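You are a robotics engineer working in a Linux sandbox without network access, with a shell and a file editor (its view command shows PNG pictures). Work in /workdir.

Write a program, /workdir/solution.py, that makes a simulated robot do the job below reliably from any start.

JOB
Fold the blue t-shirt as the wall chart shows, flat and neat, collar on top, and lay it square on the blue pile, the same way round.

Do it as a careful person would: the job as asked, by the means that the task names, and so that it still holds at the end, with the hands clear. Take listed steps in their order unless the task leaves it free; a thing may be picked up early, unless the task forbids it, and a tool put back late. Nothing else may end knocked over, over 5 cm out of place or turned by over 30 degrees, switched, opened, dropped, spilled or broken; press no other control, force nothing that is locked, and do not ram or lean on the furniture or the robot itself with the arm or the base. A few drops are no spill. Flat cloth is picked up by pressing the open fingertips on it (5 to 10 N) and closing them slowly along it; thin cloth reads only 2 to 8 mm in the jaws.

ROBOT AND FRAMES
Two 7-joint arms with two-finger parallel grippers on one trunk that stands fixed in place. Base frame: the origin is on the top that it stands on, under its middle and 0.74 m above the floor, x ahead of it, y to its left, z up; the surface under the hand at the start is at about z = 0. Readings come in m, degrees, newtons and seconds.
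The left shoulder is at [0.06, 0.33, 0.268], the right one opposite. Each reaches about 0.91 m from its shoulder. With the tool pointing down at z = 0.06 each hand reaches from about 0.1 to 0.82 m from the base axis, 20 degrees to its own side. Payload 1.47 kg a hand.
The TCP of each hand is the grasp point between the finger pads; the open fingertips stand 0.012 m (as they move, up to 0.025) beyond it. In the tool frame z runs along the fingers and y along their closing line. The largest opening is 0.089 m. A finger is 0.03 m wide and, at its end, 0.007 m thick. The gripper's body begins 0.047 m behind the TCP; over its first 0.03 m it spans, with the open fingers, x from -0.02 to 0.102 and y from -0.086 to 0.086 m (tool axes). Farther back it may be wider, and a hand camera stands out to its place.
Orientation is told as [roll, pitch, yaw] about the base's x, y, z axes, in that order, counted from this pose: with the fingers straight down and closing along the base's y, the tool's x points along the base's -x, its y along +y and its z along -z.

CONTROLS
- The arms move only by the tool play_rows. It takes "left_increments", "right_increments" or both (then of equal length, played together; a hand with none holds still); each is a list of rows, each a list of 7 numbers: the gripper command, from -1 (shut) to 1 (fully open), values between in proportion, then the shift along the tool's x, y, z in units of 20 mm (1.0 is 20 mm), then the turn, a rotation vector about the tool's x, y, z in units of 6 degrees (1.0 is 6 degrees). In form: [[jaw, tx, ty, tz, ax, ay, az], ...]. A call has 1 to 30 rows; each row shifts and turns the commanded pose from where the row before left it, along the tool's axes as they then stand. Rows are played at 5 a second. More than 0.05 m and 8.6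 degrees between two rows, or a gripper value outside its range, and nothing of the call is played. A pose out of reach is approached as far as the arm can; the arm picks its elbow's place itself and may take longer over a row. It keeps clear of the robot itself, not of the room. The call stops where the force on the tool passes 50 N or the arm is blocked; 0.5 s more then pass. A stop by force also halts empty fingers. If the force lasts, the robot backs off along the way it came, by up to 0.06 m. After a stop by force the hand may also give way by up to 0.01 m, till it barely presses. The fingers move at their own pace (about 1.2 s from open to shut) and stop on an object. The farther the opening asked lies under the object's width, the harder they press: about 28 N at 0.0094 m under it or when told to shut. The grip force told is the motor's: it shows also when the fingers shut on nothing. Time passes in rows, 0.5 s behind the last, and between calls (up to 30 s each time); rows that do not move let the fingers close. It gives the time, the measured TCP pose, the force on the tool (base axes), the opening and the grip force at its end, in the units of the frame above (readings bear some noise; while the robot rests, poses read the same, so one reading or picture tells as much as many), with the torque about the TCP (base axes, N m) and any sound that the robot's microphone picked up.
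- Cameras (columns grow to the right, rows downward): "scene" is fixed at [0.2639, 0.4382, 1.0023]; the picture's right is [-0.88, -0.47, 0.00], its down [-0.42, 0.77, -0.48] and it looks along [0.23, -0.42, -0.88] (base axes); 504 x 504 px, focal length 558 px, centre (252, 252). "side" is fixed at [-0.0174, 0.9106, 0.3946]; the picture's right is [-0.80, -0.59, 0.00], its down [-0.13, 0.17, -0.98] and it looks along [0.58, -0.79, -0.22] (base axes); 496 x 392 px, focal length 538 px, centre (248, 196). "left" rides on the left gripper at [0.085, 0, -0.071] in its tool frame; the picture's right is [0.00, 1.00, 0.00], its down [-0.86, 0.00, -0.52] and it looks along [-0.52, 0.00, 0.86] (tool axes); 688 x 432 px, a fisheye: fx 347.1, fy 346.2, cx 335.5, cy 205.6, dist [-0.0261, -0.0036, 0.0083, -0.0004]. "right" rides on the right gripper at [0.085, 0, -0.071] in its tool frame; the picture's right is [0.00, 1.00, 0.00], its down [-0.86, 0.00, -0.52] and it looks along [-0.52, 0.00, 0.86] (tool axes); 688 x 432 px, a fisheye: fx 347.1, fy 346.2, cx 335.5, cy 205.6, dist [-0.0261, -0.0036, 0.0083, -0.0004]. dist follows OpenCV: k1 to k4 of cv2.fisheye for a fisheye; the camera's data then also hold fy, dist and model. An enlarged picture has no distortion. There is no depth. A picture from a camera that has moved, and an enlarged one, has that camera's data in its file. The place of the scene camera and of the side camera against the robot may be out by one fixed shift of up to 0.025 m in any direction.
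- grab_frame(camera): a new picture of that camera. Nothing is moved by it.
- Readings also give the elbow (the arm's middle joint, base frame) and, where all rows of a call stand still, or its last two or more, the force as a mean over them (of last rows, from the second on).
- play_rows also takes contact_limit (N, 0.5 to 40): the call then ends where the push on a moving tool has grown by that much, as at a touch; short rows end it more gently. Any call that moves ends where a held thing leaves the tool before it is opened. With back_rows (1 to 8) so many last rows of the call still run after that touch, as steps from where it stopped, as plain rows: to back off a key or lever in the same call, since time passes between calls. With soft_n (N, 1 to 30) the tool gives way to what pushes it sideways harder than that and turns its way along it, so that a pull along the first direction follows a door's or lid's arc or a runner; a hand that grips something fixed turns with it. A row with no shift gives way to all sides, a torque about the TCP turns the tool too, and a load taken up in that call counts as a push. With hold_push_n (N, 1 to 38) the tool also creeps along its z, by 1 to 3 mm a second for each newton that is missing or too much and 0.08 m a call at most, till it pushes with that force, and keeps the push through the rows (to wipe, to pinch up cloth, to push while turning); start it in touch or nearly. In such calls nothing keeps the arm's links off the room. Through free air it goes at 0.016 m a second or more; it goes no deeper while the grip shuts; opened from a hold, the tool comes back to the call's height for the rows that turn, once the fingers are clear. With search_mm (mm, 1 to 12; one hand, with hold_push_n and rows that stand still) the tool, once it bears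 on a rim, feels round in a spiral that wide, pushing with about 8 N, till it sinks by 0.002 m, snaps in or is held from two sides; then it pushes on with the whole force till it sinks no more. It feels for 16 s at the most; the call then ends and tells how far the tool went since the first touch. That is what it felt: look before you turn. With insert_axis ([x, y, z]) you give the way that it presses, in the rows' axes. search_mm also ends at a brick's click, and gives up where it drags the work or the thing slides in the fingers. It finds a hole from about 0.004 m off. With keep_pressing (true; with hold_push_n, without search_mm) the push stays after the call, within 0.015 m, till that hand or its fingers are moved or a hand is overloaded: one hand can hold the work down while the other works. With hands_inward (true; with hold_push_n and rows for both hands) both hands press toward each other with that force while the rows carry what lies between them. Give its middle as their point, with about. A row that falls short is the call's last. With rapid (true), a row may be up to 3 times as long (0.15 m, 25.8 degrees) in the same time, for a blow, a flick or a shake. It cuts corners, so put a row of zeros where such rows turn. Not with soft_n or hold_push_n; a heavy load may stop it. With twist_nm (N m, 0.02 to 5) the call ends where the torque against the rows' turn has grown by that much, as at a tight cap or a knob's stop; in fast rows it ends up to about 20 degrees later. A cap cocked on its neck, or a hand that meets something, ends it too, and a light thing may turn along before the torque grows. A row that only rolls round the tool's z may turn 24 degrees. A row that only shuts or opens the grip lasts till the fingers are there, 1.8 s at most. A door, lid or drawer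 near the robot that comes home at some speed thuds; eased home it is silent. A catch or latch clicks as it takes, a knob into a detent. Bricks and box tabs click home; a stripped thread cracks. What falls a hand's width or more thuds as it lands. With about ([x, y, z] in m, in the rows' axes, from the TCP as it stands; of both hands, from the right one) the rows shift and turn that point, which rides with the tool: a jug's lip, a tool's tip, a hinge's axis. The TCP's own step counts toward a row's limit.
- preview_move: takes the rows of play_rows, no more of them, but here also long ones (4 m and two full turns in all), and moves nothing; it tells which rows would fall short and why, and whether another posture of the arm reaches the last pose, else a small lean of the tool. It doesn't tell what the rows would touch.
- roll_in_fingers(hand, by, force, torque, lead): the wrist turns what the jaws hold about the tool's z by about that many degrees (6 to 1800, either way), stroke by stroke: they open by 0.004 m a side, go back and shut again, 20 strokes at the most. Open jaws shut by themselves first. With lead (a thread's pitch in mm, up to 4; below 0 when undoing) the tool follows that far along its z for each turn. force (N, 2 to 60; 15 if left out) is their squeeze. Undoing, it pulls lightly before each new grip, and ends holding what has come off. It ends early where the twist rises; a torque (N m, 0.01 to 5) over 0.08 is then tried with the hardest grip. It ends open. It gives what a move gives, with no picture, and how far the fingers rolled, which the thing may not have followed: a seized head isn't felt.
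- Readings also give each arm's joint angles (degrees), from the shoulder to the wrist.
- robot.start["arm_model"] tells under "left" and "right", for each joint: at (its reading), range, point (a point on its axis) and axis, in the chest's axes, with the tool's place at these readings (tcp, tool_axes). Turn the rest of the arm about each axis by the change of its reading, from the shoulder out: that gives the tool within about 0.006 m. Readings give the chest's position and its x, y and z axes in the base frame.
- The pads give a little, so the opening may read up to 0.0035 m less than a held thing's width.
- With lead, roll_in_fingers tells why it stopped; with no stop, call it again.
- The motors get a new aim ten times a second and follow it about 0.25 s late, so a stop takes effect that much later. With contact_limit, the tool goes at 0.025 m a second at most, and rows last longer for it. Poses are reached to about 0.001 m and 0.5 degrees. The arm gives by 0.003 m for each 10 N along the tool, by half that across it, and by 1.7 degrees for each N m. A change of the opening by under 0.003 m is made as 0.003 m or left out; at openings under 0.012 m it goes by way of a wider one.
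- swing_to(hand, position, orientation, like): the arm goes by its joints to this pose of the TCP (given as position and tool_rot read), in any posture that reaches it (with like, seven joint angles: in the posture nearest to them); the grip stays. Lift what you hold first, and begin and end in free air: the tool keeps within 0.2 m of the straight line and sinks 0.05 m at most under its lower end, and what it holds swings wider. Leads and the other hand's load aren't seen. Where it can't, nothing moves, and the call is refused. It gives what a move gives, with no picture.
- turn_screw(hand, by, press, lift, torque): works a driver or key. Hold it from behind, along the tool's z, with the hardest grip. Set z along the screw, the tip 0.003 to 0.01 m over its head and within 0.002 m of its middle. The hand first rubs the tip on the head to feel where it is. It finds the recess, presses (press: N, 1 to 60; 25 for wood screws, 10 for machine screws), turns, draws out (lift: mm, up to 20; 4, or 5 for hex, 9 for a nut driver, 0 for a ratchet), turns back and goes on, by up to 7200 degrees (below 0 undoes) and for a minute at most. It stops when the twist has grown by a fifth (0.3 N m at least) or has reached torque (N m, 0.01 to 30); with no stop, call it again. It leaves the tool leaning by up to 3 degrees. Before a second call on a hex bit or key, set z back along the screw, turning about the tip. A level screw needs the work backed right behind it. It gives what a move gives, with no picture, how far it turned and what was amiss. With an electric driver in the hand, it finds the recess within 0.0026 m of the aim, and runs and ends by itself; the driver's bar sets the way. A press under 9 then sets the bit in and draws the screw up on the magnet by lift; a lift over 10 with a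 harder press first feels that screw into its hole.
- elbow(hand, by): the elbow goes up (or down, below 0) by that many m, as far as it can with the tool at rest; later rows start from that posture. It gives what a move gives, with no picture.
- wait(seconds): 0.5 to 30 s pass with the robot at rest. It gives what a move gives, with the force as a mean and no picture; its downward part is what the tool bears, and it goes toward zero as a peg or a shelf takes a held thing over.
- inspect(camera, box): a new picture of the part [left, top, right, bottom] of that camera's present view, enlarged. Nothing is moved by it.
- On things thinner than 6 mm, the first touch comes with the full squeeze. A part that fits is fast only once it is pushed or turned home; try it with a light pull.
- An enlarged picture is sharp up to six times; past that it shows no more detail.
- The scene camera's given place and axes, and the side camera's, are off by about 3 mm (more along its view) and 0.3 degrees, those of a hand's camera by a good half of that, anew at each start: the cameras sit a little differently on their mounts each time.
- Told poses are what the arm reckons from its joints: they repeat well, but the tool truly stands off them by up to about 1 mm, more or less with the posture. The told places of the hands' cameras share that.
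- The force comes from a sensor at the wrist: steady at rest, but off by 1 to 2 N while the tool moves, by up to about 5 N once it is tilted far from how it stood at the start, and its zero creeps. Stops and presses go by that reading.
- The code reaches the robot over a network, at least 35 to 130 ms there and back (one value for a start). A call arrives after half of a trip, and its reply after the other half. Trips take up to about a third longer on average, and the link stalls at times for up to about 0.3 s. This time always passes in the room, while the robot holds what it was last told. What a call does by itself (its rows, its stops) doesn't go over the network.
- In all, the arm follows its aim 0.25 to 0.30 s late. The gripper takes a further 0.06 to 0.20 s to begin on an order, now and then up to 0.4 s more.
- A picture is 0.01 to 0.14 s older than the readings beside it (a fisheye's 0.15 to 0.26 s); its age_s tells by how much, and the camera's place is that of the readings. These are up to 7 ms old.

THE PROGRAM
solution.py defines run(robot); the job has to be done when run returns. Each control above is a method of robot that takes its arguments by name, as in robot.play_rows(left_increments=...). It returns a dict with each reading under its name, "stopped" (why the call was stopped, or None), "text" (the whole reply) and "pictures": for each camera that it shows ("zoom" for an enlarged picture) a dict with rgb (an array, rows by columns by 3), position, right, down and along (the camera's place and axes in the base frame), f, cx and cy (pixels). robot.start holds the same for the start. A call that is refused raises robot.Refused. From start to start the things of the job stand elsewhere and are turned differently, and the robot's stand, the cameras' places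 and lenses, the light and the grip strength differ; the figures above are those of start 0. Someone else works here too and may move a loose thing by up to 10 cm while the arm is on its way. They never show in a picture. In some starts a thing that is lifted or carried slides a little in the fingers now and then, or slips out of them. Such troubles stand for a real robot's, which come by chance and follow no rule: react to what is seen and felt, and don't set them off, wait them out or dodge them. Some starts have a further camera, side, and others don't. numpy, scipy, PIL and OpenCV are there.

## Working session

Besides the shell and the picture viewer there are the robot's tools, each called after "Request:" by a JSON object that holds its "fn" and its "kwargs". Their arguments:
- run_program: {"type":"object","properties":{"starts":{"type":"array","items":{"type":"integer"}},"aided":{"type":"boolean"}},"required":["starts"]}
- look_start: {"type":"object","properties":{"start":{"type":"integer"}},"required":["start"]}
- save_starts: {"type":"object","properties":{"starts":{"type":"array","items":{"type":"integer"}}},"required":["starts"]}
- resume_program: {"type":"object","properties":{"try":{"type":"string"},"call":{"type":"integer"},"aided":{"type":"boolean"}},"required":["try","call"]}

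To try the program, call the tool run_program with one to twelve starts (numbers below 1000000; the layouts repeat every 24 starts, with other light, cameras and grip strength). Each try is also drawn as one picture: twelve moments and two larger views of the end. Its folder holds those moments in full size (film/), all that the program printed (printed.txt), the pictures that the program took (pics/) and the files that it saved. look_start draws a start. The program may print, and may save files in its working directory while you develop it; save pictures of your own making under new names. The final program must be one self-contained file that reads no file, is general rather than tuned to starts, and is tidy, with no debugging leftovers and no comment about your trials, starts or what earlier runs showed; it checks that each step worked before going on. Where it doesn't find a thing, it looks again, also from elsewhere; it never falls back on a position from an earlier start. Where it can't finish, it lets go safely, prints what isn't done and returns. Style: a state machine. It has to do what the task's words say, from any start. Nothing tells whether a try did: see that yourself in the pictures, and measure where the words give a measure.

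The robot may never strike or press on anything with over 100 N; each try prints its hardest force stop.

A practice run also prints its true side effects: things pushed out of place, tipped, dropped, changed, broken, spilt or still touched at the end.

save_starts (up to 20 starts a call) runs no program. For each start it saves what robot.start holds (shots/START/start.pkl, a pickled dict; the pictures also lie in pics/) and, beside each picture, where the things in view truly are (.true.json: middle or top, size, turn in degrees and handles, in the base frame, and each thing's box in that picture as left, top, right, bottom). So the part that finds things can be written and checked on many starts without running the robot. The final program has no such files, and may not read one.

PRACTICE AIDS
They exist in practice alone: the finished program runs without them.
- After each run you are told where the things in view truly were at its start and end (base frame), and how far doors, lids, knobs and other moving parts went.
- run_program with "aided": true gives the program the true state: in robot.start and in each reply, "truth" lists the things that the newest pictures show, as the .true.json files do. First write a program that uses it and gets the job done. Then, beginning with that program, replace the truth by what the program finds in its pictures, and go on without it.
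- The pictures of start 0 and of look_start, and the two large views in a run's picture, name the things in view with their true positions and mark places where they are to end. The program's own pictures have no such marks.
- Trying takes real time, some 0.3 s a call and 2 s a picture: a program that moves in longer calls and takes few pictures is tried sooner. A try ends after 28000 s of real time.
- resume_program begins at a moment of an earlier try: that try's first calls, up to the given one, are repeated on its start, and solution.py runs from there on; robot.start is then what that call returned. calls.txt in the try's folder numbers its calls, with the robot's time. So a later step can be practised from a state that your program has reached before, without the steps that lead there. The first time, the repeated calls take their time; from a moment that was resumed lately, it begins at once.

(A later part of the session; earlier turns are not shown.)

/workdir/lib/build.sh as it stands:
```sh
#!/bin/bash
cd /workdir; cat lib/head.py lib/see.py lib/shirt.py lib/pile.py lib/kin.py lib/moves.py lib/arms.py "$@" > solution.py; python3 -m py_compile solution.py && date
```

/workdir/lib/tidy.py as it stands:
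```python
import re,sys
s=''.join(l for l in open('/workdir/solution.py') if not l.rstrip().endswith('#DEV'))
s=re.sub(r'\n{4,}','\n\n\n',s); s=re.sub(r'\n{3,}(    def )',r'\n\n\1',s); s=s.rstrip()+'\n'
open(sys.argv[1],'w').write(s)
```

```bash
cd /workdir; cat lib/kin.py
```

```text
def leaned(v, lean):
    """Vectors of an upright hand, once its fingers lean by lean (degrees toward x and y)."""
    w = np.radians(np.stack([lean[..., 1], -lean[..., 0], np.zeros_like(lean[..., 0])], -1))
    a = np.linalg.norm(w, axis=-1, keepdims=True)
    wv = np.cross(w, v)
    return v + wv * np.sinc(a / np.pi) + np.cross(w, wv) * np.sinc(a / (2 * np.pi)) ** 2 / 2


def wrist_of(hand, p, fingers):
    back = p - 0.275 * fingers
    out = back - SHOULDER[hand]
    across = out - fingers * np.sum(out * fingers, -1, keepdims=True)
    return back - 0.076 * across / (length(across) + 1e-9)


def bearing_of(hand, p, lean):
    """The heading of the arm, from its shoulder to the back of the hand."""
    out = p - 0.275 * leaned(DOWN, lean) - SHOULDER[hand]
    return np.degrees(np.arctan2(out[..., 1], out[..., 0]))


def stretch(hand, p, lean):
    """How far the wrist is from the shoulder."""
    return length(wrist_of(hand, p, leaned(DOWN, lean)) - SHOULDER[hand])[..., 0]


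def lean_to_reach(hand, p, lean, way):
    """Add to lean, along the level directions way, as little as brings p within easy reach."""
    lean = np.array(np.broadcast_to(lean, p.shape[:-1] + (2,)), float)
    way = np.broadcast_to(way, lean.shape)
    out = np.sum(way * (p - SHOULDER[hand])[..., :2], -1, keepdims=True)
    d = stretch(hand, p, lean)
    far, near = d > EASY_REACH[1], d < EASY_REACH[0]
    way = way * np.sign(out) * np.where(far, 2.0, -2.0)[..., None]
    for _ in range(25):
        todo = far | near
        if not todo.any():
            break
        lean[todo] += way[todo]
        d[todo] = stretch(hand, p[todo], lean[todo])
        far, near = far & (d > EASY_REACH[1]), near & (d < EASY_REACH[0])
    return lean


DOWN = np.array([0.0, 0.0, -1.0])
UPRIGHT = np.zeros(2)
HOVER = np.array([0, 0, 0.09, 0, 0, 0])
REST = {"left": np.array([0.27, 0.24, 0.38]), "right": np.array([0.30, -0.24, 0.38])}
EASY_POSTURE = [20, -44, 0, 124, 0, 99]
EASY_REACH = (0.18, 0.62)
TWIST = 155.0
GAP, THIN = 0.04, 0.0012
AMPLE = 0.04
CAPS = (AMPLE, 0.025, 0.017, 0.015, 0.013, 0.011)
HAND_BALLS = np.array([(0, 0, -0.015), (0, 0.04, -0.09), (0, -0.04, -0.09), (0.085, 0, -0.1), (0, 0, -0.115), (0, 0, -0.19), (0, 0, -0.275)])
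RADII = np.array([0.02, 0.035, 0.035, 0.03, 0.048, 0.04, 0.045, 0.048, 0.025, 0.025, 0.025, 0.025, 0.05, 0.05, 0.05], np.float32)
SLIM_RADII = np.array([0.01, 0.02, 0.02, 0.014, 0.032, 0.032, 0.045, 0.047])
STOUT_RADII = np.array([0.02, 0.045, 0.045, 0.03, 0.048, 0.048, 0.055, 0.055, 0.05, 0.05, 0.06, 0.075, 0.095, 0.06, 0.06])
BACK, ELBOW = 6, 12
UNCROSSED = (-24.0, 224.0)


def balls(hand, q):
    """Middles of the balls that cover a hand at the poses q, then its arm.

    They have RADII toward the other arm, SLIM_RADII toward the trunk and STOUT_RADII toward the room.
    """
    p, lean = q[..., :3], q[..., 4:6]
    t = np.radians(q[..., 3])
    x, z = leaned(np.stack([np.cos(t), np.sin(t), 0 * t], -1), lean), leaned(DOWN, lean)
    wrist = wrist_of(hand, p, z)
    d = np.maximum(length(wrist - SHOULDER[hand]), 0.06)
    line = (wrist - SHOULDER[hand]) / d
    up = line * line[..., 2:] * -1 - DOWN
    along = (0.298**2 - 0.351**2 + d**2) / (2 * d)
    elbow = SHOULDER[hand] + line * along + up / (length(up) + 1e-9) * np.sqrt(np.maximum(0.298**2 - along**2, 0))
    y = np.cross(z, x)
    return np.stack([p + a * x + b * y + c * z for a, b, c in HAND_BALLS]
                    + [wrist + (elbow - wrist) * k / 5 for k in range(6)]
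                    + [elbow + (SHOULDER[hand] - elbow) * k / 3 for k in (1, 2)], -2)


def at_rest(hand, q):
    """The hand's resting pose, with its wrist twisted as it is at the poses q."""
    turn = q[..., 3] - bearing_of(hand, q[..., :3], q[..., 4:]) + heading(REST[hand] - SHOULDER[hand])
    return np.r_[REST[hand], 0, 0, 0] + turn[..., None] * np.eye(6)[3]


def backed(q):
    """The pose q, drawn back along its fingers."""
    return np.concatenate([q[..., :3] - 0.04 * leaned(DOWN, q[..., 4:]), q[..., 3:]], -1)


def swept(hand, q):
    """The balls of an arm all along its way from rest, through the poses q and back."""
    first, last = q[..., :1, :], q[..., -1:, :]
    way = np.concatenate([at_rest(hand, first), first + HOVER, q, backed(last) + HOVER / 2, at_rest(hand, last)], -2)
    legs = np.diff(way, axis=-2)
    return balls(hand, np.concatenate([way[..., :-1, :] + share * legs for share in (0, 1 / 3, 2 / 3)], -2)).astype(np.float32)


def apart(a, b):
    squares = np.sum(a * a, -1)[..., :, None] + np.sum(b * b, -1)[..., None, :] - 2 * a @ np.swapaxes(b, -1, -2)
    return (np.sqrt(np.abs(squares)) - RADII[:, None] - RADII).min((-3, -2, -1))


def from_robot(p):
    """How far points are from the arms' bases, the foot of the mast between them, and the mast, which leans back."""
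    x, y, z = np.moveaxis(p, -1, 0)
    base = np.hypot(np.maximum(np.hypot(x - SHOULDER["left"][0], np.abs(y) - SHOULDER["left"][1]) - 0.082, 0), np.maximum(z - 0.32, 0))
    foot = np.hypot(np.maximum(np.hypot(x, y) - 0.062, 0), np.maximum(z - 0.125, 0))
    return np.minimum(np.minimum(base, foot), np.hypot(x + 0.22 * np.maximum(z - 0.1, 0), y) - 0.03)


def clearance(room, hand, cover):
    """The room that the balls of an arm leave to the tall things and to the trunk, for each pose."""
    return np.min([(room.from_tall[cell(cover)] - STOUT_RADII).min(-1), (from_robot(cover[..., :len(SLIM_RADII), :]) - SLIM_RADII).min(-1),
                   length(cover[..., BACK, :2] - SHOULDER[hand][:2])[..., 0] - 0.09], 0)


def hand_path(room, hand, p, turn, lean):
    """Poses of a hand through the places p (..., stage, 3), the room that they leave to spare, and the balls swept.

    The first two stages are a pinch. The open hand lands at the first, moved onto its closing line, and shuts on its way to the
    second, so that only the outer finger sweeps. There it leans only so that both fingertips stay at one height.
    """
    pinch, p = np.arange(p.shape[-2]) < 2, p.copy()
    ridge = toward(turn) + 0 * p[..., :2]
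    closing = turned(ridge[..., 0, :], 90)
    sweep = p[..., 1, :2] - p[..., 0, :2]
    p[..., 0, :2] = p[..., 1, :2] - closing * np.clip(2 * np.sum(closing * sweep, -1, keepdims=True), -length(sweep), length(sweep))

    def allowed(more):
        return np.where(pinch[:, None], ridge * np.sum(more * ridge, -1, keepdims=True), more)

    lean = lean + allowed(room.shy[cell(p)]) - [1, 0] * np.clip((0.2 - p[..., :1]) * 210, 0, 35) * (p[..., 2:] > 0.15)
    fingers = leaned(DOWN, lean)
    out, body = (p - 0.275 * fingers - SHOULDER[hand])[..., :2], p - 0.115 * fingers
    lean -= allowed(out / length(out) * np.clip((0.21 - length(out)) * 400, 0, 42))
    lean -= allowed(body[..., :2] / length(body[..., :2]) * np.clip((0.16 - length(body * [1, 1, 0.4])) * 400, 0, 28))
    lean = lean_to_reach(hand, p, lean, np.where(pinch[:, None], ridge, out / length(out)))
    lean[..., 1, :] = lean[..., 0, :]
    d, tilt = stretch(hand, p, lean), length(lean)[..., 0]
    p = p - DOWN * 0.014 * np.abs(np.sin(np.radians(np.sum(lean * ridge, -1, keepdims=True))))
    bearing = bearing_of(hand, p, lean)
    twist = turn - bearing
    twist = twist - twist[..., :1] + wrap(twist[..., :1])
    q = np.concatenate([p, (np.clip(twist, -TWIST, TWIST) + bearing)[..., None], lean], -1)
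    elbow_out = -SIDE[hand] * np.clip(twist, -TWIST, TWIST) + np.clip((0.33 - d) * 1000, 0, 100)
    cover = swept(hand, q)
    elbow_room = room.from_tall[cell(cover[..., 2:2 + p.shape[-2], ELBOW, :])] - STOUT_RADII[ELBOW]
    spare = np.min([3 * (0.645 - d), 3 * (d - 0.15), (np.where(pinch, 42, 70) - tilt) * 0.001,
                    np.where(pinch, 0.01 * (TWIST - np.abs(twist)), 0.0005 * (TWIST + 60 - np.abs(twist))), np.minimum(elbow_room, 0.2) - 0.001 * elbow_out,
                    3 * (room.from_low[cell(p)] - 0.03) + (p[..., 2] > 0.04)], 0).min(-1)
    clear = clearance(room, hand, cover).min(-1)
    for barred_hand, pose in room.barred:
        clear -= 0.1 * (barred_hand == hand) * (length((q[..., 0, :4] - pose[:4]) * [1, 1, 0, 0.001])[..., 0] < 0.025)
    return q, np.minimum(np.minimum(spare, clear), AMPLE) - np.abs(twist).max(-1) * 1e-5, cover


def line_of(deg):
    """A heading from the right hand to the left one, counted so that it never jumps while the arms are uncrossed."""
    return (deg + 90) % 360 - 90


def lone_paths(room, hand, p, turn, lean=UPRIGHT, sides=(0, 180)):
    """Ways for one hand while the other rests, each as its poses and the room to spare."""
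    other = HANDS[hand == "left"]
    idle = balls(other, np.r_[REST[other], 0, 0, 0]).astype(np.float32)
    ways = []
    for side in sides:
        q, spare, cover = hand_path(room, hand, p, turn + side, lean)
        ways.append(({hand: q}, np.minimum(np.minimum(spare, apart(cover, idle) - 0.01), CAPS[2 * (side % 180 > 0)]) + 0.01 * spare))
    return ways


def pair_paths(room, left, right, line, lean=UPRIGHT, sides=(0, 180)):
    """Ways for both hands, with line the heading from the right one to the left one, each as their poses and the room to spare."""
    ways, across = [], (left - right)[..., :2]
    lines = line_of(np.degrees(np.arctan2(across[..., 1], across[..., 0])))
    uncrossed = 0.003 * np.minimum(lines - UNCROSSED[0], UNCROSSED[1] - lines).min(-1)
    for splay in (0, 14) if length(left - right).min() < 0.2 else (0,):
        lefts = [(side, *hand_path(room, "left", left, line + side, lean - splay * toward(line))) for side in sides]
        rights = [(side, *hand_path(room, "right", right, line + side, lean + splay * toward(line))) for side in sides]
        for l_side, l, l_spare, l_cover in lefts:
            for r_side, r, r_spare, r_cover in rights:
                spare = np.minimum(np.minimum(l_spare, r_spare), np.minimum(2 * apart(l_cover, r_cover), uncrossed))
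                cap = CAPS[2 * (l_side % 180 > 0) + 2 * (r_side % 180 > 0) + (splay > 0)]
                ways.append(({"left": l, "right": r}, np.minimum(spare, cap) + 0.01 * (l_spare + r_spare)))
    return ways


def room_to_leave(room, poses):
    """Whether the hands are clear at these poses and when drawn back from them."""
    covers = {hand: balls(hand, np.array([q, backed(q)])) for hand, q in poses.items()}
    return all(clearance(room, hand, cover).min() > 0 for hand, cover in covers.items()) and (len(covers) < 2 or apart(*covers.values()) > 0)


def most(ways):
    return np.max([spare for _, spare in ways], 0)
```

```bash
cd /workdir; mkdir -p old/023; cp lib/{head,see,shirt,pile,kin,moves,arms,job4}.py old/023/; cp solution.py old/solution_023_dev.py; cp /tmp/final.py solution.py; cp solution.py old/solution_023.py; python3 - <<'E'
import ast,re,builtins,symtable
src=open('/workdir/solution.py').read(); t=ast.parse(src)
defs=set()
for n in t.body:
    if isinstance(n,(ast.FunctionDef,ast.ClassDef)): defs.add(n.name)
    if isinstance(n,ast.ClassDef):
        for m in n.body:
            if isinstance(m,ast.FunctionDef) and len(re.findall(r'\b'+m.name+r'\b',src))<2: print('unused method',m.name)
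    if isinstance(n,ast.Assign):
        for x in ast.walk(n.targets[0]):
            if isinstance(x,ast.Name): defs.add(x.id)
    if isinstance(n,(ast.Import,ast.ImportFrom)):
        for a in n.names: defs.add(a.asname or a.name)
print('unused',[d for d in defs if len(re.findall(r'\b'+d+r'\b',src))<2])
def walk(s):
    for y in s.get_symbols():
        if y.is_global() and y.is_referenced() and y.get_name() not in defs and not hasattr(builtins,y.get_name()): print('undefined',y.get_name(),s.get_name())
        if s.get_type()=='function' and y.is_local() and not y.is_referenced() and not y.get_name().startswith(('_','.')) and y.get_name()!='self':
            if not any(y.get_name() in [z.get_name() for z in c.get_symbols()] for c in s.get_children()): print('unused local',y.get_name(),s.get_name())
    for c in s.get_children(): walk(c)
walk(symtable.symtable(src,'s','exec'))
for a in set(re.findall(r'self\.(\w+)',src)):
    if len(re.findall(r'\.'+a+r'\b',src))<2 and not re.search(r'def '+a,src): print('attr',a)
E
head -16 solution.py; tail -25 solution.py
```

```text
unused method __call__
unused ['run']
undefined hand top
undefined side top
unused local labels pieces
unused local pts before_wall
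unused local t resample
unused local elbow balls
unused local y balls
unused local legs swept
unused local room pair_paths
unused local line pair_paths
unused local lean pair_paths
unused local room scooping
unused local shares take
unused local least take
unused local way let_go
unused local wipe let_go
unused local stages carry
unused local pose flank
unused local side flank
unused local shape string_out
unused local half lay_spots
unused local ends lay_spots
unused local ends spread
unused local shape spread
unused local score spread
unused local score relay
unused local onward side_options
attr ink
"""Fold the blue t-shirt as the wall chart shows and lay it on the blue pile.

The hand cameras map the table from above. The shirt is strung out, spread, and laid again by pairs of corners until it lies flat
and face down. Then its sides and sleeves are folded in, its hem is folded up to the collar, and it is turned over onto the pile.
After each step the shirt is looked at anew, and what is seen decides the next state.

Lengths are in metres, angles in degrees. The shirt's own frame has its origin in the middle of the hem and x toward the collar.
"""

import cv2
import numpy as np
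from scipy import ndimage
from scipy.spatial.transform import Rotation as Rot

HANDS = ("left", "right")
SIDE = {"left": 1.0, "right": -1.0}
            return None
        self.look(self.pile[:2])
        return self.string_out

    def recover(self, faults):
        """Let go of whatever is held and look anew; the next step keeps clear of the grips that went wrong."""
        self.arms.let_go([hand for hand in HANDS if self.arms.gap[hand] < OPEN] or HANDS)
        self.room.barred += faults
        self.released = []
        self.look(self.shirt.middle)
        self.step("recover")
        return self.check()


def run(robot):
    job = Job(robot)
    state = job.survey
    try:
        while state:
            try:
                state = state()
            except Mishap as mishap:
                state = job.recover(mishap.args)
    except Unfinished as reason:
        print("Not done:", reason)
```

```bash
cd /workdir; grep -n "\.ink" lib/{see,shirt,pile,kin,moves,arms,job4}.py; sed -i '/self\.ink = /d' lib/see.py; bash lib/build.sh lib/job4.py; OMP_NUM_THREADS=1 timeout 300 python3 t6.py 7 14; python3 lib/tidy.py /tmp/final.py; cp solution.py old/solution_023_dev.py; cp /tmp/final.py solution.py; cp solution.py old/solution_023.py; cp lib/see.py old/023/; python3 -m py_compile solution.py; md5sum solution.py
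```

```text
lib/see.py:82:        self.ink = self.cloth & ~navy & shrunk(self.cloth, 0.005) | self.gold
===== 7 54 s 294 sim
str | spread | top | hem*[ .581 .207 190.016] | side 1 -.0 | side -1 .005 | hem | TURN | ONPILE
===== 14 62 s 292 sim
str | spread | top | hem*[ .6 .13 179.908] | side 1 .014 | side -1 .011 | hem | TURN | ONPILE
5ab214bcca6d87942b0ff50086cf1c19  solution.py
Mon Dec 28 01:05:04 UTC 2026
```

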